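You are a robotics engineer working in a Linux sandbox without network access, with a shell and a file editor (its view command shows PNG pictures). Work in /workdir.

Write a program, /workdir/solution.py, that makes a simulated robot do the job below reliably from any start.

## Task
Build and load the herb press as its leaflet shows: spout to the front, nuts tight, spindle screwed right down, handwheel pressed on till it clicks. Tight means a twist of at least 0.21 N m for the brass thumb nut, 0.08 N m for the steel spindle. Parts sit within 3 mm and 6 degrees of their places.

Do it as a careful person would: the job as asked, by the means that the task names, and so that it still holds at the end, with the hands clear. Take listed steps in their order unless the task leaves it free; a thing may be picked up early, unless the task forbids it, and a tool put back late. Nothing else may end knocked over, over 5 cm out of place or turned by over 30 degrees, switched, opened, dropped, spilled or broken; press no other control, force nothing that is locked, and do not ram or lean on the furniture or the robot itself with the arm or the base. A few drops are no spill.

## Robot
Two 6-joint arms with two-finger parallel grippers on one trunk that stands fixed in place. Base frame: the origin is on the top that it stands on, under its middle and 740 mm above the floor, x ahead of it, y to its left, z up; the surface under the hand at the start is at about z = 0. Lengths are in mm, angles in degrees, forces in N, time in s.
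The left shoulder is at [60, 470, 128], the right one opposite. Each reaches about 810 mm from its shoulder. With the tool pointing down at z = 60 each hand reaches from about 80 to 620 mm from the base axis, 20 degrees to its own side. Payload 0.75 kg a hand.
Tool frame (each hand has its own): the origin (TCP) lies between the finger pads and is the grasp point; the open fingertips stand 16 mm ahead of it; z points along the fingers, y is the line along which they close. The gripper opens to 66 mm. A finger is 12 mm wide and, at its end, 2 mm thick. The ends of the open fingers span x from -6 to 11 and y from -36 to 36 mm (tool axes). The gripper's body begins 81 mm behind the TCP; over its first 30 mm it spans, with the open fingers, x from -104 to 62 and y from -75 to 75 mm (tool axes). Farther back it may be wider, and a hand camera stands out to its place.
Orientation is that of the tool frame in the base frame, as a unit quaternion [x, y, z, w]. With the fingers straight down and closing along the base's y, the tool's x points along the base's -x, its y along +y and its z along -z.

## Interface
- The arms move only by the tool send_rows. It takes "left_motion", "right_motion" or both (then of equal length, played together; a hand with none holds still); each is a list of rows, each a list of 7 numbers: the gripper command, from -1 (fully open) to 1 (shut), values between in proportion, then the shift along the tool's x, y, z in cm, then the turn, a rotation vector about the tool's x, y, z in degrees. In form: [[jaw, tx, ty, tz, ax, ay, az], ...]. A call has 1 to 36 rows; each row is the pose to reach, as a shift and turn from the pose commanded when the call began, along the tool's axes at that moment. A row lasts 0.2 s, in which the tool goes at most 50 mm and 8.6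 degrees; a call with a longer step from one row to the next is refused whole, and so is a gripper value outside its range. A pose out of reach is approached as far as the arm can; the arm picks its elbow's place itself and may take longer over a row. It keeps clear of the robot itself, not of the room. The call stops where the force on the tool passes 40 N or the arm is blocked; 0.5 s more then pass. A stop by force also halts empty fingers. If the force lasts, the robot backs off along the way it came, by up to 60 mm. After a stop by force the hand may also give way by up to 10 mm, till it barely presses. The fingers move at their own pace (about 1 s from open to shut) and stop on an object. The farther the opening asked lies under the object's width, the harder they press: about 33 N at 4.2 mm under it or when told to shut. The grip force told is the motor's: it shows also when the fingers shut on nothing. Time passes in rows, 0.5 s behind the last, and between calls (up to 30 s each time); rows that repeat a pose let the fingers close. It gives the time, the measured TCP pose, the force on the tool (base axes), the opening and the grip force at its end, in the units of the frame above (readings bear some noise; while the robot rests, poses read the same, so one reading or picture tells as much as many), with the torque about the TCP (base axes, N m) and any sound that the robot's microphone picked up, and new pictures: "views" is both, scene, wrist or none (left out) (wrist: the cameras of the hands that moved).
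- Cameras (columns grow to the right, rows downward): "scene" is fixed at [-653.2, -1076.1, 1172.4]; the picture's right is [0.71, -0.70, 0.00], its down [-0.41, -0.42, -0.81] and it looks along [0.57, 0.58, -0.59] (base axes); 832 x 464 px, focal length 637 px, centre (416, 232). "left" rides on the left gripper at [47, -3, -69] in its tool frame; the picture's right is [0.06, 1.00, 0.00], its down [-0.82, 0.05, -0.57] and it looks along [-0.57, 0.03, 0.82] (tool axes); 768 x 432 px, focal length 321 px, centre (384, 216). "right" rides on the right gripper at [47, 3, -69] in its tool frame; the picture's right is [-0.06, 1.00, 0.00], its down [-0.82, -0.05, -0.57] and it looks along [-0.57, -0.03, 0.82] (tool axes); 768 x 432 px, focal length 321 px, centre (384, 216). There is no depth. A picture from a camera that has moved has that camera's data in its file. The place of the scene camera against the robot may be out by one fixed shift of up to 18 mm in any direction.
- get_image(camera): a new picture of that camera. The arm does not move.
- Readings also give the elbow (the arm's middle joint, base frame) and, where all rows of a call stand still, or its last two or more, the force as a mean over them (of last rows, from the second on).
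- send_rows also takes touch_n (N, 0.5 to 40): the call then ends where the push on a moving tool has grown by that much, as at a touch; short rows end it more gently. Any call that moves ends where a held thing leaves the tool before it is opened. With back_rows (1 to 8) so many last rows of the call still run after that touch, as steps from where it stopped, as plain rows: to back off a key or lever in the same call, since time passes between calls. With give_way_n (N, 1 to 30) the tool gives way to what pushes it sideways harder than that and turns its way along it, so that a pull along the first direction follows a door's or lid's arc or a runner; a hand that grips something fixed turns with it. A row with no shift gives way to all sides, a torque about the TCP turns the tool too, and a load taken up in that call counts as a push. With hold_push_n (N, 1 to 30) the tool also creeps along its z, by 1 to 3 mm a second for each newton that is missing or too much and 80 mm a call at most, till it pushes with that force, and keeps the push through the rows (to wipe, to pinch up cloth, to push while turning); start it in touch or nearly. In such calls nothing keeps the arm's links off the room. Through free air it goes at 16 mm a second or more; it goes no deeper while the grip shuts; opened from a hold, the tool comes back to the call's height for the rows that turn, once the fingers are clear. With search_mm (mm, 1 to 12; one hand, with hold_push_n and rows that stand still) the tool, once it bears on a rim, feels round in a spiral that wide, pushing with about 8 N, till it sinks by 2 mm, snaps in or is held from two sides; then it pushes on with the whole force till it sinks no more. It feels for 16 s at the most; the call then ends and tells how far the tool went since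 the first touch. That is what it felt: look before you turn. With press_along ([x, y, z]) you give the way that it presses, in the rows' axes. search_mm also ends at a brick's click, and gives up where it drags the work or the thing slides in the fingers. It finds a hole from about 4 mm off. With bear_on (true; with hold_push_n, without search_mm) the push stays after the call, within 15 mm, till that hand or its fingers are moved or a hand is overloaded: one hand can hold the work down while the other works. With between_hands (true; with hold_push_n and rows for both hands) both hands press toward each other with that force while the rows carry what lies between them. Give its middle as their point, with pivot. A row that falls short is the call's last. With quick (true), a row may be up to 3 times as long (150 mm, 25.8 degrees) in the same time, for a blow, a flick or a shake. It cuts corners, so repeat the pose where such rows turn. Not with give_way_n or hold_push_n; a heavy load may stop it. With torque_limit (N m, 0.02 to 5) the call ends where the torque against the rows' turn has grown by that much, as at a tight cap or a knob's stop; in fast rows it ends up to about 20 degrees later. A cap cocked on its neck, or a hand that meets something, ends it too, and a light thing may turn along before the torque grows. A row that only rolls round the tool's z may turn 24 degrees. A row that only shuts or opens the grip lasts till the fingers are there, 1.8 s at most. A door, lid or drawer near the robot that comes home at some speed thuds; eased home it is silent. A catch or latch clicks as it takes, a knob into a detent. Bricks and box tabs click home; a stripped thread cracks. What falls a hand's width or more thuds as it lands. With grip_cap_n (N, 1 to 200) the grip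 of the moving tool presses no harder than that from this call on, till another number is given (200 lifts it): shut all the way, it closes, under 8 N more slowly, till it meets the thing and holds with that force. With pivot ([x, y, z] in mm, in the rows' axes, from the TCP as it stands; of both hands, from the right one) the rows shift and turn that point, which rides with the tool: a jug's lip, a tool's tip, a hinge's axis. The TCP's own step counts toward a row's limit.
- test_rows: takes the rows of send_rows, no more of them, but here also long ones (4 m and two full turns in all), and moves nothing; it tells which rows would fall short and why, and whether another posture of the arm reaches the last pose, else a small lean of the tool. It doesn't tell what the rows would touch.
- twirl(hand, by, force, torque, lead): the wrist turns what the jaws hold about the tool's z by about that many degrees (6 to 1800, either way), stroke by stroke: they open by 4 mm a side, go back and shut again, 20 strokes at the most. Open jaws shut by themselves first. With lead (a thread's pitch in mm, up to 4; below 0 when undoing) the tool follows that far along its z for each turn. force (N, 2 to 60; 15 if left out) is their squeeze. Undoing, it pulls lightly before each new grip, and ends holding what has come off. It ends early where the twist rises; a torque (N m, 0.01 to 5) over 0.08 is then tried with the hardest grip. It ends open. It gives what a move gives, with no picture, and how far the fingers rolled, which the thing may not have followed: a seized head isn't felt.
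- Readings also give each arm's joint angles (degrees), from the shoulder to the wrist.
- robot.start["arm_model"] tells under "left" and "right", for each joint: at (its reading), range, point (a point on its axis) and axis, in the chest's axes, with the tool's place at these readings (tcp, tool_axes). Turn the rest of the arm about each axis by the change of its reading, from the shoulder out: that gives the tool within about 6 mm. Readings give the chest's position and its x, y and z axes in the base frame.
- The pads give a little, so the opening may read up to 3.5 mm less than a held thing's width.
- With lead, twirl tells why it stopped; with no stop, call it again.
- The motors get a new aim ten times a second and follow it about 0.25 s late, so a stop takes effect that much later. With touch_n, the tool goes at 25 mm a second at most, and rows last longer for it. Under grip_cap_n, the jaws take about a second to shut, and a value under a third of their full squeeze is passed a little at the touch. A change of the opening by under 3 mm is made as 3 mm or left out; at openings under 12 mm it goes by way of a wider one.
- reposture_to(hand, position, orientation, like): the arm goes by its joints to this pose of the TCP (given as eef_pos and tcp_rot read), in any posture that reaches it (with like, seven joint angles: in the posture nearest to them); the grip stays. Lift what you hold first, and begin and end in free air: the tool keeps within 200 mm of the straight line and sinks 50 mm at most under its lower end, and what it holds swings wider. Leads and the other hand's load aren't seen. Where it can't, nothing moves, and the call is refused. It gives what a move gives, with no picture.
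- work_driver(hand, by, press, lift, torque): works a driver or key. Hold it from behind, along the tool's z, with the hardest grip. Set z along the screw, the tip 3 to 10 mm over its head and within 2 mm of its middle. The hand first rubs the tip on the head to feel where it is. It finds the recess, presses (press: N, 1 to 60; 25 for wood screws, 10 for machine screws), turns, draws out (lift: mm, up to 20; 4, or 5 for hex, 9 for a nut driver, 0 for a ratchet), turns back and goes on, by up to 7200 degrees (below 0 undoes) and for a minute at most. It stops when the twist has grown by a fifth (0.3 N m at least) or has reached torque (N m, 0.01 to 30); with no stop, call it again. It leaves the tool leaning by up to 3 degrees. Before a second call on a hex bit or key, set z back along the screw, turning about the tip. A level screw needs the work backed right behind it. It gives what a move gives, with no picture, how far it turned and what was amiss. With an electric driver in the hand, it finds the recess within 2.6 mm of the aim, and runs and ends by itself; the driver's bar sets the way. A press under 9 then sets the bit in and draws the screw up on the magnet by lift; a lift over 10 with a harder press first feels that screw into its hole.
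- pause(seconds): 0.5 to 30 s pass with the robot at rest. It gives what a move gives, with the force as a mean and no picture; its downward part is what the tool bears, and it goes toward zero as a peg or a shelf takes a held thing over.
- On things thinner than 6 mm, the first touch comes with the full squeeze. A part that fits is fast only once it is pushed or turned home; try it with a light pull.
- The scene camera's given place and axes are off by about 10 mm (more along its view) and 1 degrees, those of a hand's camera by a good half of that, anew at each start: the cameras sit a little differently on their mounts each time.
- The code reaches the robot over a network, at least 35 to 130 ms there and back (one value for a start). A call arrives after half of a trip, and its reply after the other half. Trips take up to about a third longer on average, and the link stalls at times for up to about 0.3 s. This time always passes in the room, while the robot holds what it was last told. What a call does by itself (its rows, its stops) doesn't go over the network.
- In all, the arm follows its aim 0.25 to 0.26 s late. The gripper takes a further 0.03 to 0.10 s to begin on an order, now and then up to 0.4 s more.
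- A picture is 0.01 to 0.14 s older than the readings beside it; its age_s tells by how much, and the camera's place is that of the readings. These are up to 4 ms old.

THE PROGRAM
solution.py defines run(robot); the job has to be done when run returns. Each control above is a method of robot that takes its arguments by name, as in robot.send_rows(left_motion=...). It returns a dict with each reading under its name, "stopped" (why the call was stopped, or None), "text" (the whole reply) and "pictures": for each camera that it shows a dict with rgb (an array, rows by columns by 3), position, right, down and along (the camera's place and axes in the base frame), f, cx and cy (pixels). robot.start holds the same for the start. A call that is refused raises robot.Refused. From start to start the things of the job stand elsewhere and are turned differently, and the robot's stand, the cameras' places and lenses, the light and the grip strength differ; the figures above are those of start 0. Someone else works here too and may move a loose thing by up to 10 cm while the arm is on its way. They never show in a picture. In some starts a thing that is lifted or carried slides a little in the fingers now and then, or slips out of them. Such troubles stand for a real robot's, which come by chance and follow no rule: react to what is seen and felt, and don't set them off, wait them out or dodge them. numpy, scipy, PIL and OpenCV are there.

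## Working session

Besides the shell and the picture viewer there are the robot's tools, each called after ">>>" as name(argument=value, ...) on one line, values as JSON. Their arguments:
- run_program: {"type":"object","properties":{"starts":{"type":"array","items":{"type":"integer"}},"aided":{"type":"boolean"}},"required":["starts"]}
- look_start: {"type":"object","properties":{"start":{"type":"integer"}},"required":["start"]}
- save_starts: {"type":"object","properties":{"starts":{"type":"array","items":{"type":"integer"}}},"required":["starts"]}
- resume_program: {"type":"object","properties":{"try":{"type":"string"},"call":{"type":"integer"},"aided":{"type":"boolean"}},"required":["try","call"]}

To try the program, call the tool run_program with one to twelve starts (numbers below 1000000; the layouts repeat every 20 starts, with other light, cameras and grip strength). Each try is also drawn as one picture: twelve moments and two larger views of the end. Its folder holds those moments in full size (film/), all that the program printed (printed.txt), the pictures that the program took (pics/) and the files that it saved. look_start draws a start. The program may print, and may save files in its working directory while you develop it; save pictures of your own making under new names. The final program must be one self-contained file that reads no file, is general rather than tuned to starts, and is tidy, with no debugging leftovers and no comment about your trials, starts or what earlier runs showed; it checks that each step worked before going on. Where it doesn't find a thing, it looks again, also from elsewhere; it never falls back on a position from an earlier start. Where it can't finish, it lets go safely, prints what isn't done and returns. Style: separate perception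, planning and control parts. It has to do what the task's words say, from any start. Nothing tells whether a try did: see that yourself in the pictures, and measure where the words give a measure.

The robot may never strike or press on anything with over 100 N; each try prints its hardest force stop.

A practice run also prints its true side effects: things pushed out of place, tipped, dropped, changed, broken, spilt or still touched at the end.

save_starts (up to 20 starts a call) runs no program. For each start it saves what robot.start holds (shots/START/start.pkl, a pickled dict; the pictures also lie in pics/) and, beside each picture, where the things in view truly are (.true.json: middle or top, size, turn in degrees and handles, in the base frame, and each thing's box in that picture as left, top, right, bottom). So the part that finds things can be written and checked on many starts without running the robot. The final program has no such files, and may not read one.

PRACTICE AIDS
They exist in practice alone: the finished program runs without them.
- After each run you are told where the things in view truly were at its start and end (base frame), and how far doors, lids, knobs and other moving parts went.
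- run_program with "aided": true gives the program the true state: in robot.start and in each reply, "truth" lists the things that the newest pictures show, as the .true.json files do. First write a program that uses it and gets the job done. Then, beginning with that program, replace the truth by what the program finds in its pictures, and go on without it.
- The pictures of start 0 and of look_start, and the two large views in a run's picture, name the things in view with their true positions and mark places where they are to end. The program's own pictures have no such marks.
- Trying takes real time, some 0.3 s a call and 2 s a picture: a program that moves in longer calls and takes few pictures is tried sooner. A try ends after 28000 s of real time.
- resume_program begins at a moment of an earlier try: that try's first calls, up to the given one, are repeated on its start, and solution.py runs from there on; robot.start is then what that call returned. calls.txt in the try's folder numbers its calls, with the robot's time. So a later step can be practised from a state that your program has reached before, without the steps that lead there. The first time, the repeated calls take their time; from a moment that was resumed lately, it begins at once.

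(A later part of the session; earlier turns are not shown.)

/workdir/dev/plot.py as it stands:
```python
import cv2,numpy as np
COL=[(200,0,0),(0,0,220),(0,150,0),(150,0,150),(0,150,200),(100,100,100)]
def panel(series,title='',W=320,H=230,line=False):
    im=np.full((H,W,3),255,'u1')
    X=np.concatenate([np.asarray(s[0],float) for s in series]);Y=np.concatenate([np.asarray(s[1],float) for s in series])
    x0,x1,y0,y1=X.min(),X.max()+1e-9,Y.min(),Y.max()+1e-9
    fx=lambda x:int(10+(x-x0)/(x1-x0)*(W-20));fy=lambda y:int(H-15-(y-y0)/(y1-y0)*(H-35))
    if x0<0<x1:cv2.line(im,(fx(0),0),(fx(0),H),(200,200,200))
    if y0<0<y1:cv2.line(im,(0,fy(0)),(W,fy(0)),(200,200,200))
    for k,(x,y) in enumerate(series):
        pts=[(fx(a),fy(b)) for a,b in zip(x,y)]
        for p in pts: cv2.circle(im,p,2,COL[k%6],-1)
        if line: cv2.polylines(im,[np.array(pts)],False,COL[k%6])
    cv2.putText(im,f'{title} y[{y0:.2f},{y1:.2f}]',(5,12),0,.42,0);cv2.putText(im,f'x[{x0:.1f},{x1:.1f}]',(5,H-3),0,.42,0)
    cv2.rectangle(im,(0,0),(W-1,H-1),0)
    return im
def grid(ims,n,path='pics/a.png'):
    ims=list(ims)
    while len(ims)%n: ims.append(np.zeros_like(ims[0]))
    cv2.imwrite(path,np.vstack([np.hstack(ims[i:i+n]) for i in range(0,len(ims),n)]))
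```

View /workdir/pics/a.png

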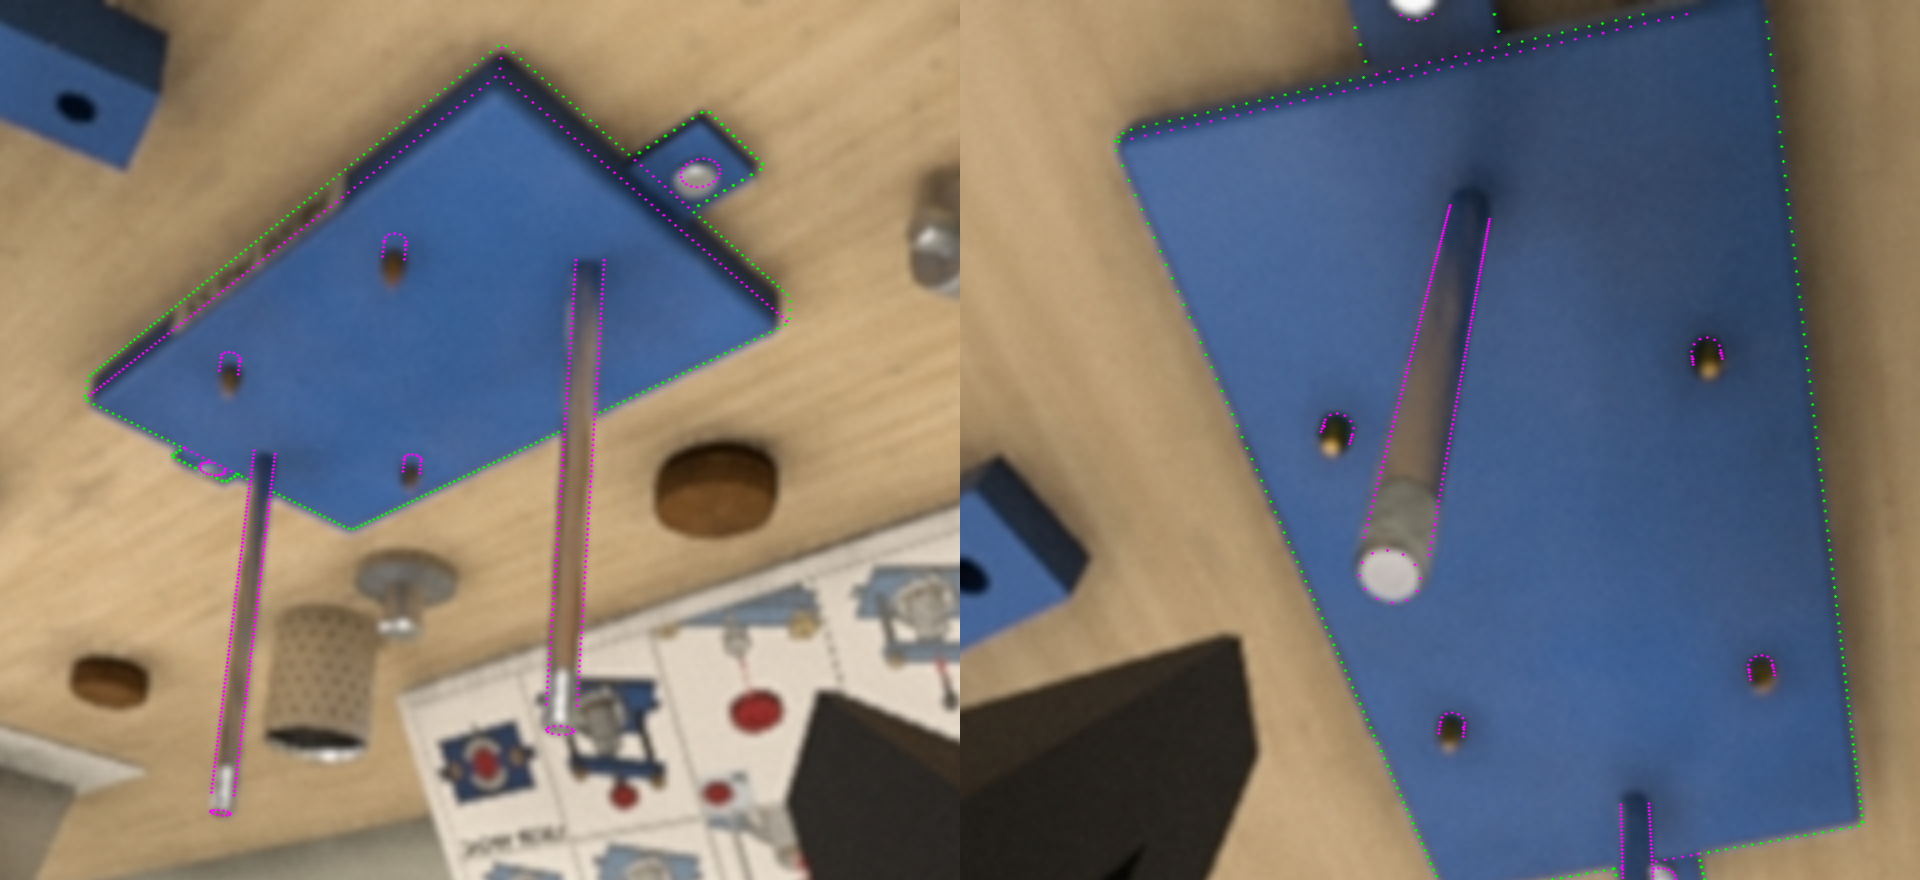

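```bash
cd /workdir && ls -la . src dev runs && cat src/a_geometry.py
```

```text
.:
total 48
drwxr-xr-x  8 agent agent 4096 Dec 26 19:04 .
drwxr-xr-x 22 root  root  4096 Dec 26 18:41 ..
drwxr-xr-x  2 agent agent 4096 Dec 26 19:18 dev
drwxr-xr-x  2 agent agent 4096 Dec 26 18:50 pics
drwxr-xr-x 11 agent agent 4096 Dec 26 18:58 runs
drwxr-xr-x 22 agent agent 4096 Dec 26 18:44 shots
-rw-r--r--  1 agent agent 4761 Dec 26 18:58 solution.py
drwxr-xr-x  2 agent agent 4096 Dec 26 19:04 src
drwxr-xr-x  3 agent agent 4096 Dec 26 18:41 start0
-rw-r--r--  1 agent agent  694 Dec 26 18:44 tab.py

dev:
total 1872
drwxr-xr-x 2 agent agent   4096 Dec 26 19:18 .
drwxr-xr-x 8 agent agent   4096 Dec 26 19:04 ..
-rw-r--r-- 1 agent agent   3989 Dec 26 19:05 basefit.py
-rw-r--r-- 1 agent agent   2809 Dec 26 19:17 basefit2.py
-rw-r--r-- 1 agent agent    741 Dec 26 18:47 basepos.py
-rw-r--r-- 1 agent agent 925756 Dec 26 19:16 camposes.pkl
-rw-r--r-- 1 agent agent 925790 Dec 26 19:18 camposes2.pkl
-rw-r--r-- 1 agent agent   3943 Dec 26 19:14 core.py
-rw-r--r-- 1 agent agent   2203 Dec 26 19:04 fing.py
-rw-r--r-- 1 agent agent    971 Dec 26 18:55 fr.py
-rw-r--r-- 1 agent agent    911 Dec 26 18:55 fr2.py
-rw-r--r-- 1 agent agent   1434 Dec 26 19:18 kfit.py
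-rw-r--r-- 1 agent agent   1593 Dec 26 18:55 kin.py
-rw-r--r-- 1 agent agent   1333 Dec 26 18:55 lib0.py
-rw-r--r-- 1 agent agent   1152 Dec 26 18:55 plot.py
-rw-r--r-- 1 agent agent    980 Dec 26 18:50 v1.py

runs:
total 44
drwxr-xr-x 11 agent agent 4096 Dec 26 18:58 .
drwxr-xr-x  8 agent agent 4096 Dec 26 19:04 ..
drwxr-xr-x  3 agent agent 4096 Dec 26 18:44 002_start1
drwxr-xr-x  4 agent agent 4096 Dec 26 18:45 003_start0
drwxr-xr-x  4 agent agent 4096 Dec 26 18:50 004_start4
drwxr-xr-x  4 agent agent 4096 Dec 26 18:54 005_start0
drwxr-xr-x  4 agent agent 4096 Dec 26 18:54 005_start15
drwxr-xr-x  4 agent agent 4096 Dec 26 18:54 005_start4
drwxr-xr-x  4 agent agent 4096 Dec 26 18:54 005_start7
drwxr-xr-x  4 agent agent 4096 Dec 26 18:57 006_start4
drwxr-xr-x  4 agent agent 4096 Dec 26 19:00 007_start4

src:
total 32
drwxr-xr-x 2 agent agent  4096 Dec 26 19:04 .
drwxr-xr-x 8 agent agent  4096 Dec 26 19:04 ..
-rw-r--r-- 1 agent agent  9282 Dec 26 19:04 a_geometry.py
-rw-r--r-- 1 agent agent 10683 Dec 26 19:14 c_edges.py
"""Builds and loads the herb press with two arms.

The file has five parts: geometry, models of the things, perception, planning and control;
the job that uses them comes last. Lengths are in mm and angles in radians unless noted.
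"""
import itertools
from dataclasses import dataclass, field

import cv2
import numpy as np
from scipy import ndimage
from scipy.spatial import ConvexHull
from scipy.spatial.transform import Rotation

# ======================================================================================
# Geometry
# ======================================================================================

DEG = np.pi / 180
UP = np.array([0.0, 0.0, 1.0])


def unit(v):
    v = np.asarray(v, float)
    return v / (np.linalg.norm(v, axis=-1, keepdims=True) + 1e-12)


def wrap(angle):
    return (angle + np.pi) % (2 * np.pi) - np.pi


def rot_y(a):
    c, s = np.cos(a), np.sin(a)
    return np.array([[c, 0, s], [0, 1, 0], [-s, 0, c]])


def rot_z(a):
    c, s = np.cos(a), np.sin(a)
    return np.array([[c, -s, 0], [s, c, 0], [0, 0, 1]])


def rot_exp(vector):
    return Rotation.from_rotvec(vector).as_matrix()


def rot_log(matrix):
    return Rotation.from_matrix(matrix).as_rotvec()


def rot_between(a, b):
    """The shortest turn that takes direction a to direction b."""
    a, b = unit(a), unit(b)
    axis = np.cross(a, b)
    return rot_exp(unit(axis) * np.arctan2(np.linalg.norm(axis), a @ b))


def frame(position=(0, 0, 0), rotation=None):
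    pose = np.eye(4)
    pose[:3, 3] = position
    if rotation is not None:
        pose[:3, :3] = rotation
    return pose


def inverse(pose):
    return frame(-pose[:3, :3].T @ pose[:3, 3], pose[:3, :3].T)


def carry(pose, points):
    return np.asarray(points, float) @ pose[:3, :3].T + pose[:3, 3]


def motion(twist, pivot):
    """The rigid motion that turns by twist[3:] about the pivot and shifts by twist[:3]."""
    turn = rot_exp(twist[3:])
    return frame(pivot - turn @ pivot + twist[:3], turn)


def twist_between(start, end):
    """Shift and turn, in the outer frame's axes, that lead from one pose to another."""
    return np.r_[end[:3, 3] - start[:3, 3], rot_log(end[:3, :3] @ start[:3, :3].T)]


def displaced(pose, twist):
    return motion(np.asarray(twist, float), pose[:3, 3]) @ pose


def shifted(pose, shift):
    return frame(shift) @ pose


def tilt_of(pose):
    """The angle between a pose's z axis and the vertical."""
    return np.arccos(np.clip(pose[2, 2], -1, 1))


def yaw_of(pose):
    return np.arctan2(pose[1, 0], pose[0, 0])


def spread(shift, turn):
    """A pose covariance from standard deviations: mm and degrees, one or three of each."""
    return np.diag(np.r_[np.broadcast_to(shift, 3), np.broadcast_to(turn, 3) * DEG] ** 2)


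class Tube:
    """An upright solid or hollow cylinder."""

    def __init__(self, radius, z0, z1, bore=0.0, at=(0, 0)):
        self.radius, self.bore, self.z0, self.z1 = radius, bore, z0, z1
        self.at = np.array(at, float)

    def crossed(self, eye, rays, far, grow):
        """Which of the segments from eye to eye + far * ray run through the solid."""
        dz = np.where(np.abs(rays[:, 2]) < 1e-9, 1e-9, rays[:, 2])
        ta, tb = (self.z0 - grow - eye[2]) / dz, (self.z1 + grow - eye[2]) / dz
        t0, t1 = np.maximum(np.minimum(ta, tb), 0), np.minimum(np.maximum(ta, tb), far)
        origin = eye[:2] - self.at
        a = rays[:, 0] ** 2 + rays[:, 1] ** 2 + 1e-12
        b = rays[:, :2] @ origin

        def squared(t):
            return a * t * t + 2 * b * t + origin @ origin

        nearest = squared(np.clip(-b / a, t0, t1))
        farthest = np.maximum(squared(t0), squared(t1))
        inner = max(self.bore - grow, 0) if self.bore else 0
        return (t1 > t0) & (nearest < (self.radius + grow) ** 2) & (farthest > inner ** 2)

    def distance(self, points):
        radial = np.hypot(points[:, 0] - self.at[0], points[:, 1] - self.at[1])
        across = radial - self.radius
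        if self.bore:
            across = np.maximum(across, self.bore - radial)
        along = np.maximum(self.z0 - points[:, 2], points[:, 2] - self.z1)
        outside = np.hypot(np.maximum(across, 0), np.maximum(along, 0))
        return outside + np.minimum(np.maximum(across, along), 0)


class Hull:
    """The convex hull of some corners."""

    def __init__(self, corners):
        self.corners = np.array(corners, float)
        self.planes = np.unique(ConvexHull(self.corners).equations.round(6), axis=0)

    def crossed(self, eye, rays, far, grow):
        height = self.planes[:, :3] @ eye + self.planes[:, 3] - grow
        slope = rays @ self.planes[:, :3].T
        slope = np.where(np.abs(slope) < 1e-9, 1e-9, slope)
        t = -height / slope
        enter = np.where(slope < 0, t, 0).max(axis=1)
        leave = np.where(slope > 0, t, np.inf).min(axis=1)
        return np.minimum(leave, far) > np.maximum(enter, 0)

    def distance(self, points):
        return (points @ self.planes[:, :3].T + self.planes[:, 3]).max(axis=1)


def block(xs, ys, zs):
    return Hull(list(itertools.product(xs, ys, zs)))


class Shape:
    """A rigid thing: solids that hide and obstruct, and the edges that a camera can see.

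    tint is the direction in colour space in which the thing differs from what is behind it;
    without one, any change of colour counts as its outline.
    """

    def __init__(self, tint=None, spacing=1.5):
        self.tint = np.zeros(3) if tint is None else unit(tint)
        self.spacing = spacing
        self.solids, self.barrels = [], []
        self.points, self.tangents = np.zeros((0, 3)), np.zeros((0, 3))
        self.tinted = np.zeros(0, bool)

    def _add(self, points, tangents, tinted):
        self.points = np.vstack([self.points, points])
        self.tangents = np.vstack([self.tangents, np.broadcast_to(tangents, points.shape)])
        self.tinted = np.r_[self.tinted, np.full(len(points), tinted)]
        return self

    def _stations(self, length):
        count = max(int(round(length) / self.spacing), 3)
        return (np.arange(count) + 0.5) / count

    def solid(self, *solids):
        self.solids += solids
        return self

    def ring(self, radius, z, at=(0, 0), tinted=True):
        angles = 2 * np.pi * self._stations(max(2 * np.pi * round(radius), 12 * self.spacing))
        c, s = np.cos(angles), np.sin(angles)
        points = np.c_[at[0] + radius * c, at[1] + radius * s, np.full(len(c), z)]
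        return self._add(points, np.c_[-s, c, 0 * c], tinted)

    def line(self, a, b, tinted=True):
        a, b = np.array(a, float), np.array(b, float)
        stations = self._stations(np.linalg.norm(b - a))
        return self._add(a + np.outer(stations, b - a), unit(b - a), tinted)

    def barrel(self, radius, a, b, tinted=True):
        """The two side lines of a cylinder from a to b, which depend on the viewpoint."""
        a, b = np.array(a, float), np.array(b, float)
        spine = a + np.outer(self._stations(np.linalg.norm(b - a)), b - a)
        self.barrels.append((radius, spine, unit(b - a), tinted))
        return self

    def drum(self, radius, z0, z1, bore=0.0, at=(0, 0), foot=True, tinted=True):
        """An upright cylinder with its rims and side lines."""
        self.solid(Tube(radius, z0, z1, bore, at)).ring(radius, z1, at, tinted)
        self.barrel(radius, (*at, z0), (*at, z1), tinted)
        if foot:
            self.ring(radius, z0, at, tinted)
        return self.ring(bore, z1, at, tinted) if bore else self

    def slab(self, xs, ys, zs):
        """A box with its twelve edges."""
        self.solid(block(xs, ys, zs))
        for a, b in itertools.combinations(itertools.product(xs, ys, zs), 2):
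            if sum(p != q for p, q in zip(a, b)) == 1:
                self.line(a, b)
        return self

    def edges(self, eye):
        """Edge points, their tangents and tint flags, as seen from eye in the shape's frame."""
        points, tangents, tinted = [self.points], [self.tangents], [self.tinted]
        for radius, spine, axis, flag in self.barrels:
            toward = eye - spine[0]
            toward = toward - axis * (toward @ axis)
            lean = min(radius / (np.linalg.norm(toward) + 1e-9), 0.99)
            for side in (-1, 1):
                normal = lean * unit(toward) + side * np.sqrt(1 - lean ** 2) * np.cross(axis, unit(toward))
                points.append(spine + radius * normal)
                tangents.append(np.broadcast_to(axis, spine.shape))
                tinted.append(np.full(len(spine), flag))
        return np.vstack(points), np.vstack(tangents), np.concatenate(tinted)


@dataclass
class Body:
    """A shape at a pose."""
    shape: Shape
    pose: np.ndarray = field(default_factory=frame)

    def moved(self, by):
        return Body(self.shape, by @ self.pose)

    def crossed(self, eye, rays, far, grow=0.0):
        eye, rays = carry(inverse(self.pose), eye), rays @ self.pose[:3, :3]
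        hit = np.zeros(len(rays), bool)
        for solid in self.shape.solids:
            hit |= solid.crossed(eye, rays, far, grow)
        return hit

    def distance(self, points):
        points = carry(inverse(self.pose), points)
        return np.min([solid.distance(points) for solid in self.shape.solids], axis=0)
```

```bash
cd /workdir && cat src/c_edges.py && cat dev/core.py dev/kin.py dev/lib0.py
```

```text
# ======================================================================================
# Perception: fitting shapes to the edges in a picture
# ======================================================================================

class View:
    """A picture with the pose of its camera (x right, y down, z along the view)."""

    def __init__(self, picture, pose, blockers=()):
        self.rgb = np.ascontiguousarray(picture["rgb"], np.uint8)
        self.focal = float(picture["f"])
        self.centre = np.array([picture["cx"], picture["cy"]]) - 0.5
        self.pose = pose
        self.blockers = list(blockers)
        self._slopes = {}

    @property
    def eye(self):
        return self.pose[:3, 3]

    def relocate(self, by):
        """Moves the camera, and what rides with it, by a rigid motion."""
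        self.pose = by @ self.pose
        self.blockers = [body.moved(by) for body in self.blockers]

    def project(self, points):
        local = (np.asarray(points, float) - self.eye) @ self.pose[:3, :3]
        depth = np.maximum(local[..., 2], 1e-3)
        return self.centre + self.focal * local[..., :2] / depth[..., None], depth

    def rays(self, pixels):
        flat = (np.asarray(pixels, float) - self.centre) / self.focal
        return np.concatenate([flat, np.ones(flat.shape[:-1] + (1,))], axis=-1) @ self.pose[:3, :3].T

    def on_level(self, pixels, z):
        """Where the rays through these pixels meet the level plane at height z."""
        rays = self.rays(pixels)
        return self.eye + rays * ((z - self.eye[2]) / np.minimum(rays[..., 2:], -1e-3))

    def within(self, pixels, margin=3):
        size = np.array(self.rgb.shape[1::-1])
        return np.all((pixels > margin) & (pixels < size - 1 - margin), axis=-1)

    def sees(self, points, blockers=()):
        """Which points lie in the picture with nothing known in front of them."""
        points = np.atleast_2d(points)
        pixels, depth = self.project(points)
        seen = self.within(pixels) & (depth > 15)
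        for body in (*self.blockers, *blockers):
            seen &= ~body.crossed(self.eye, points - self.eye, 0.99, 1.0)
        return seen

    def colours(self, pixels):
        return sample(self.rgb, pixels).astype(float)

    def slopes(self, blur):
        """Colour gradients along x and y, as a share of the brightness nearby."""
        if blur not in self._slopes:
            smooth = cv2.GaussianBlur(self.rgb.astype(np.float32), (0, 0), blur)
            level = cv2.GaussianBlur(smooth.mean(axis=2), (0, 0), 7)[..., None] + 40
            gain = max(blur, 1.0) / (8 * level)
            self._slopes[blur] = (cv2.Sobel(smooth, -1, 1, 0) * gain, cv2.Sobel(smooth, -1, 0, 1) * gain)
        return self._slopes[blur]

    def contrast(self, pixels, normals, tints, blur):
        """Edge strength, 0 to 1, across each sample's normal at each of its trial pixels."""
        gx, gy = (sample(slope, pixels) for slope in self.slopes(blur))
        nx, ny = (normals[:, i, None, None].astype(np.float32) for i in (0, 1))
        across, along = gx * nx + gy * ny, gy * nx - gx * ny
        plain = np.sqrt((across ** 2).sum(axis=2)) * 0.7
        tinted = -(across * tints[:, None, :].astype(np.float32)).sum(axis=2)
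        strength = np.where(tints.any(axis=1)[:, None], tinted, plain)
        strength = np.maximum(strength - 0.35 * np.sqrt((along ** 2).sum(axis=2)) - 0.004, 0)
        return strength / (strength + 0.04)


def sample(image, pixels):
    grid = np.asarray(pixels, np.float32)
    flat = grid.reshape(-1, 1, 2) if grid.ndim < 3 else grid
    values = cv2.remap(image, flat, None, cv2.INTER_LINEAR, borderMode=cv2.BORDER_REPLICATE)
    return values.reshape(grid.shape[:-1] + image.shape[2:])


@dataclass
class Outline:
    """The edge samples of some bodies that a view should show."""
    points: np.ndarray
    pixels: np.ndarray
    normals: np.ndarray
    tints: np.ndarray
    index: np.ndarray
    total: int

    def __len__(self):
        return len(self.points)


def outline(view, bodies, blockers=(), margin=1.0):
    """Finds the visible edge samples; those on a tinted silhouette get outward normals."""
    eye, columns, total = view.eye, [], 0
    for body in bodies:
        points, tangents, tinted = body.shape.edges(carry(inverse(body.pose), eye))
        points, tangents = carry(body.pose, points), tangents @ body.pose[:3, :3].T
        index = total + np.arange(len(points))
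        total += len(points)
        pixels, depth = view.project(points)
        rays = points - eye
        lengths = np.linalg.norm(rays, axis=1)
        sideways = np.cross(rays / lengths[:, None], tangents)
        keep = view.within(pixels) & (depth > 15) & (np.linalg.norm(sideways, axis=1) > 0.15)
        for other in bodies:
            keep &= ~other.crossed(eye, rays, 1 - 1.5 / lengths, -0.25 if other is body else 0.1)
        for other in (*view.blockers, *blockers):
            keep &= ~other.crossed(eye, rays, 1 - 1.5 / lengths, margin)
        points, pixels, rays, index, tinted = (a[keep] for a in (points, pixels, rays, index, tinted))
        sideways = unit(sideways[keep])
        sign = np.zeros(len(points))
        if body.shape.tint.any():
            alike = [other for other in bodies if other.shape.tint @ body.shape.tint > 0.99]
            for side in (-1, 1):
                covered = [other.crossed(eye, rays + 0.9 * side * sideways, np.inf) for other in alike]
                sign -= side * np.any(covered, axis=0)
        step = view.project(points + tangents[keep] * 0.1)[0] - pixels
        normals = unit(np.c_[-step[:, 1], step[:, 0]])
        outward = view.project(points + 0.1 * sideways * np.where(sign < 0, -1, 1)[:, None])[0] - pixels
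        normals *= np.where((normals * outward).sum(axis=1) < 0, -1, 1)[:, None]
        columns.append((points, pixels, normals, np.outer((sign != 0) & tinted, body.shape.tint), index))
    return Outline(*(np.concatenate(column) for column in zip(*columns)), total)


def pixel_jacobian(view, points, pivot):
    """How the pixels of points move with a small twist of them about the pivot."""
    local = (points - view.eye) @ view.pose[:3, :3]
    axes = view.pose[:3, :3].T
    by_shift = axes[None, :2] - local[:, :2, None] / local[:, 2, None, None] * axes[None, 2:]
    by_shift = by_shift * (view.focal / local[:, 2, None, None])
    return np.concatenate([by_shift, np.cross((points - pivot)[:, None, :], by_shift)], axis=2)


def edge_candidates(view, edges, reach, blur):
    """Offsets along each normal at which the picture has an edge, and their strengths."""
    step = 0.5 if reach < 6 else 1.0
    offsets = np.arange(-reach - step, reach + 1.5 * step, step)
    trial = edges.pixels[:, None] + offsets[None, :, None] * edges.normals[:, None]
    profile = view.contrast(trial, edges.normals, edges.tints, blur)
    before, here, after = profile[:, :-2], profile[:, 1:-1], profile[:, 2:]
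    peak = (here > before) & (here >= after)
    fraction = 0.5 * (after - before) / np.maximum(2 * here - before - after, 1e-6)
    return offsets[1:-1] + step * np.where(peak, fraction, 0), np.where(peak, here, 0)


@dataclass
class Fit:
    """The motion that lays bodies onto a picture, and how well the picture bears it out."""
    motion: np.ndarray
    information: np.ndarray
    score: float
    seen: float
    count: int


NO_FIT = Fit(np.eye(4), np.zeros((6, 6)), 0.0, 0.0, 0)


def best_slides(view, edges, pivot, cov, count):
    """Twists that slide the whole outline to where it meets most edges, best first."""
    mean = pixel_jacobian(view, edges.points, pivot).mean(axis=0)
    play = mean @ cov @ mean.T
    reach = np.minimum(2.8 * np.sqrt(np.diag(play)), 90)
    if reach.max() < 2.5:
        return [np.zeros(6)]
    step, blur = (1.0, 0.8) if reach.max() < 12 else (2.0, 1.5) if reach.max() < 50 else (3.0, 2.2)
    xs, ys = (step * np.arange(-np.ceil(r / step), np.ceil(r / step) + 1) for r in reach)
    slides = np.stack(np.meshgrid(xs, ys), axis=-1)
    flat = slides.reshape(-1, 2)
    some = slice(None, None, len(edges) // 160 + 1)
    trial = edges.pixels[some, None] + flat[None]
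    score = view.contrast(trial, edges.normals[some], edges.tints[some], blur).mean(axis=0)
    score = score * np.exp(-0.02 * np.einsum("ni,ij,nj->n", flat, np.linalg.inv(play), flat))
    score = score.reshape(slides.shape[:2])
    peaks = np.argwhere((score == ndimage.maximum_filter(score, 5)) & (score >= 0.7 * score.max()))
    peaks = sorted(map(tuple, peaks), key=lambda p: -score[p])[:count]
    return [cov @ mean.T @ np.linalg.solve(play, slides[p]) for p in peaks]


def refine(view, bodies, pivot, cov, twist, blockers, widths):
    """Draws an outline onto the edges near it, looking less and less far around."""
    prior = np.linalg.inv(cov)
    for width in widths:
        move = motion(twist, pivot)
        edges = outline(view, [body.moved(move) for body in bodies], blockers)
        if len(edges) < 8:
            return NO_FIT
        offsets, strengths = edge_candidates(view, edges, np.ceil(2.5 * width + 1), 0.8 if width < 3 else 1.5)
        rows = np.einsum("ni,nij->nj", edges.normals, pixel_jacobian(view, edges.points, pivot + twist[:3]))
        change = np.zeros(6)
        for _ in range(4):
            miss = offsets - (rows @ change)[:, None]
            share = strengths ** 2 * np.exp(-0.5 * (miss / width) ** 2)
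            weight = share.sum(axis=1) / (share.sum(axis=1) + 0.12)
            aim = (share * offsets).sum(axis=1) / (share.sum(axis=1) + 1e-9)
            weighted = rows.T * (weight / max(width, 1.3) ** 2)
            information = weighted @ rows
            change = np.linalg.solve(information + prior, weighted @ aim - prior @ twist)
        twist = np.r_[twist[:3] + change[:3], rot_log(rot_exp(change[3:]) @ rot_exp(twist[3:]))]
    support = (strengths * np.exp(-0.5 * (miss / 1.1) ** 2)).max(axis=1)
    score = support.mean() * np.exp(-0.004 * twist @ prior @ twist)
    return Fit(motion(twist, pivot), information, float(score), len(edges) / edges.total, len(edges))


def fit_bodies(view, bodies, pivot, cov, blockers=(), width=2.5, tries=3):
    """Fits bodies that move as one; cov tells how far they may shift and turn about the pivot."""
    edges = outline(view, bodies, blockers)
    if len(edges) < 8:
        return NO_FIT
    widths = [w for w in (9, 6, 4, 2.5, 1.6, 1.1) if w <= width] + [0.8]
    fits = [refine(view, bodies, pivot, cov, start, blockers, widths)
            for start in best_slides(view, edges, pivot, cov, tries)]
    return max(fits, key=lambda fit: fit.score * min(fit.count / len(edges), 1) ** 0.5, default=NO_FIT)


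import pickle,sys,glob,json
for f in ('a_geometry','c_edges'): exec(open(f'/workdir/src/{f}.py').read())
from plot import *
np.set_printoptions(precision=2,suppress=True,linewidth=200)
def campose(p):
    R=Rotation.from_matrix(np.array([p['right'],p['down'],p['along']]).T).as_matrix()
    return frame(p['position'],R)
def toolpose(r,h): return frame(r[h+'_eef_pos'],Rotation.from_quat(r[h+'_tcp_rot']).as_matrix())
def draw(view,bodies,blockers=(),z=2,crop=None,text=''):
    im=cv2.resize(view.rgb[:,:,::-1].clip(0,255).astype('u1'),None,fx=z,fy=z,interpolation=cv2.INTER_CUBIC)
    e=outline(view,bodies,blockers)
    for p,t in zip(e.pixels,e.tints): cv2.circle(im,tuple((((p+.5)*z-.5)*8).astype(int)),6,(0,255,0) if t.any() else (255,0,255),-1,cv2.LINE_AA,3)
    if crop is not None:
        if np.isscalar(crop):
            c=e.pixels.mean(0) if len(e) else np.array([384,216]); x=int(np.clip(c[0]-crop/2,0,768-crop));y=int(np.clip(c[1]-crop/2,0,432-crop));crop=(x,y,x+crop,y+crop)
        im=im[int(crop[1]*z):int(crop[1]*z)+int((crop[3]-crop[1])*z),int(crop[0]*z):int(crop[0]*z)+int((crop[2]-crop[0])*z)].copy()
    cv2.putText(im,text,(4,14),0,.5,(0,0,255),1,cv2.LINE_AA)
    return im
def calibrate_shape(build,par,free,groups,iters=4,sig=None,verbose=True):
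    """groups: list of dict(views=[(view,arg)], pose=4x4 (world motion), pivot, cov). build(par,arg)->[Body]"""
    for it in range(iters):
        n=len(free);H=np.diag([1/(sig or {}).get(k,5.)**2 for k in free]);g=np.zeros(n);keep=[];rs=[]
        wid=[2.5,1.6,1.1,.8][min(it,3)]
        for G in groups:
            A=[];B=[];Y=[];W=[]
            for view,arg in G['views']:
                mk=lambda p:[b.moved(G['pose']) for b in build(p,arg)]
                bodies=mk(par);e=outline(view,bodies)
                if len(e)<8: continue
                off,st=edge_candidates(view,e,np.ceil(2.5*wid+1),.8)
                sh=st**2*np.exp(-.5*(off/wid)**2);w=sh.sum(1)/(sh.sum(1)+.12);aim=(sh*off).sum(1)/(sh.sum(1)+1e-9)
                def pts(bs): return np.vstack([carry(b.pose,b.shape.edges(carry(inverse(b.pose),view.eye))[0]) for b in bs])
                cols=[]
                for k in free:
                    if k in('f','k1'):
                        d=e.pixels-view.centre
                        cols.append((d*e.normals).sum(1)*(.01 if k=='f' else .01*(d**2).sum(1)/view.focal**2)); continue
                    for eps in(1e-3,-1e-3):
                        P=pts(mk({**par,k:par[k]+eps}))
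                        if len(P)==e.total: break
                    cols.append(((view.project(P[e.index])[0]-e.pixels)*e.normals).sum(1)/eps if len(P)==e.total else np.zeros(len(e)))
                A.append(np.einsum('ni,nij->nj',e.normals,pixel_jacobian(view,e.points,G['pivot'])));B.append(np.array(cols).T);Y.append(aim);W.append(w)
            if not A: keep.append(None);continue
            A,B,Y,W=map(np.concatenate,(A,B,Y,W));rs.append(np.sqrt((W*Y**2).sum()/W.sum()))
            Pi=np.linalg.inv(G['cov']);x=np.r_[carry(G['pose'],G['pivot'])-G['pivot'],rot_log(G['pose'][:3,:3])]
            Haa=(A.T*W)@A+Pi;Hab=(A.T*W)@B;ga=(A.T*W)@Y-Pi@x
            H+=(B.T*W)@B-Hab.T@np.linalg.solve(Haa,Hab);g+=(B.T*W)@Y-Hab.T@np.linalg.solve(Haa,ga);keep.append((Haa,Hab,ga))
        d=np.linalg.solve(H,g);ex={}
        for k,v in zip(free,d):
            if k in('f','k1'): ex[k]=round(v,3)
            else: par[k]+=v
        for G,K in zip(groups,keep):
            if K is not None: G['pose']=motion(np.linalg.solve(K[0],K[2]-K[1]@d),G['pivot'])@G['pose']
    sd=np.sqrt(np.diag(np.linalg.inv(H)))
    if verbose: print('rms',np.round(np.mean(rs),2),ex,' '.join(f'{k}={par[k]:.2f}({s:.2f})' for k,s in zip(free,sd) if k in par))
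    return par

_old=View.slopes;_last=[]
def _slopes(self,blur):
    if self not in _last:
        _last.append(self)
        if len(_last)>6:_last.pop(0)._slopes.clear()
    return _old(self,blur)
View.slopes=_slopes
import numpy as np
from scipy.spatial.transform import Rotation as Rot
def rx(a): c,s=np.cos(a),np.sin(a); return np.array([[1,0,0],[0,c,-s],[0,s,c]])
def ry(a): c,s=np.cos(a),np.sin(a); return np.array([[c,0,s],[0,1,0],[-s,0,c]])
def rz(a): c,s=np.cos(a),np.sin(a); return np.array([[c,-s,0],[s,c,0],[0,0,1]])
SH={'left':np.array([60,470,128.]),'right':np.array([60,-470,128.])}
U=np.hypot(300,59.55);BEND=np.arctan2(59.55,300);FORE=300.;HAND=199.8
LO=np.radians([-175,-104,2,-175,-105,-175]);HI=np.radians([175,70,178,175,126,175])
def canon(h,j):
    q=np.radians([j[0],j[1],j[3],j[4],j[5],j[6]])
    return q*([-1,1,1,-1,1,-1] if h=='left' else 1)
def fk(h,q,full=False):
    A=rz(q[0]);e=SH[h]+A@ry(q[1]+BEND)[:,2]*U
    B=A@ry(q[1]+q[2]);w=e+B[:,2]*FORE
    C=B@rz(q[3]);R=C@ry(q[4])@rz(q[5]);p=w+R[:,2]*HAND
    if full: return p,R,np.array([SH[h],SH[h],e,w,w,w]),np.array([[0,0,1],A[:,1],A[:,1],B[:,2],C[:,1],R[:,2]])
    return p,R
def jac(h,q):
    p,R,P,A=fk(h,q,True)
    return np.vstack([np.cross(A,p-P).T,A.T])
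def ik(h,p,R):
    w=np.array(p)-HAND*R[:,2]-SH[h];d=np.linalg.norm(w)
    c=(d*d-U*U-FORE*FORE)/(2*U*FORE)
    if abs(c)>1: return None
    b=np.arccos(c);q1=np.arctan2(w[1],w[0])
    a=np.arctan2(np.hypot(w[0],w[1]),w[2])-np.arctan2(FORE*np.sin(b),U+FORE*np.cos(b))
    M=(rz(q1)@ry(a+b)).T@R
    return np.array([q1,a-BEND,b+BEND,np.arctan2(M[1,2],M[0,2]),np.arccos(np.clip(M[2,2],-1,1)),np.arctan2(M[2,1],-M[2,0])])
def ok(h,p,R,m=.06):
    q=ik(h,p,R)
    return q is not None and np.all(q>LO+m) and np.all(q<HI-m) and q[2]>BEND+.2 and abs(q[3])<1.5 and q[4]>.3
import numpy as np, pickle
from scipy.spatial.transform import Rotation as Rot
def pose(r,h): return np.array(r[h+'_eef_pos'],float), Rot.from_quat(r[h+'_tcp_rot']).as_matrix()
DOWN=np.array([[-1,0,0],[0,1,0],[0,0,-1.]])
def ori(yaw=0,pitch=0,roll=0):
    return Rot.from_euler('z',yaw,degrees=True).as_matrix()@Rot.from_euler('y',-pitch,degrees=True).as_matrix()@Rot.from_euler('x',roll,degrees=True).as_matrix()@DOWN
class Arm:
    def __init__(s,robot,h):
        s.robot=robot; s.h=h; s.r=robot.start; s.p,s.R=pose(s.r,h); s.jaw=-1
    def rows(s,p,R,step=40,dang=8,hold=0):
        d=s.R.T@(np.array(p,float)-s.p); rv=Rot.from_matrix(s.R.T@R).as_rotvec(degrees=True)
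        n=int(max(1,np.ceil(np.linalg.norm(d)/step),np.ceil(np.linalg.norm(rv)/dang)))
        rows=[[s.jaw,*(d*k/n/10),*(rv*k/n)] for k in range(1,n+1)]
        return [[float(x) for x in r] for r in rows+[rows[-1]]*hold]
    def go(s,p,R=None,step=40,dang=8,hold=0,**kw):
        R=s.R if R is None else R
        s.r=s.robot.send_rows(**{s.h+'_motion':s.rows(p,R,step,dang,hold)},**kw)
        s.p=np.array(p,float); s.R=R
        q,Q=pose(s.r,s.h)
        if 0: print(s.h,'cmd',np.round(s.p,1),'err',np.round(q-s.p,1),'rot',np.round(Rot.from_matrix(Q@R.T).as_rotvec(degrees=True),1),'F',s.r[s.h+'_force'],s.r['stopped'],'t',s.r['clock'])
        return s.r
```

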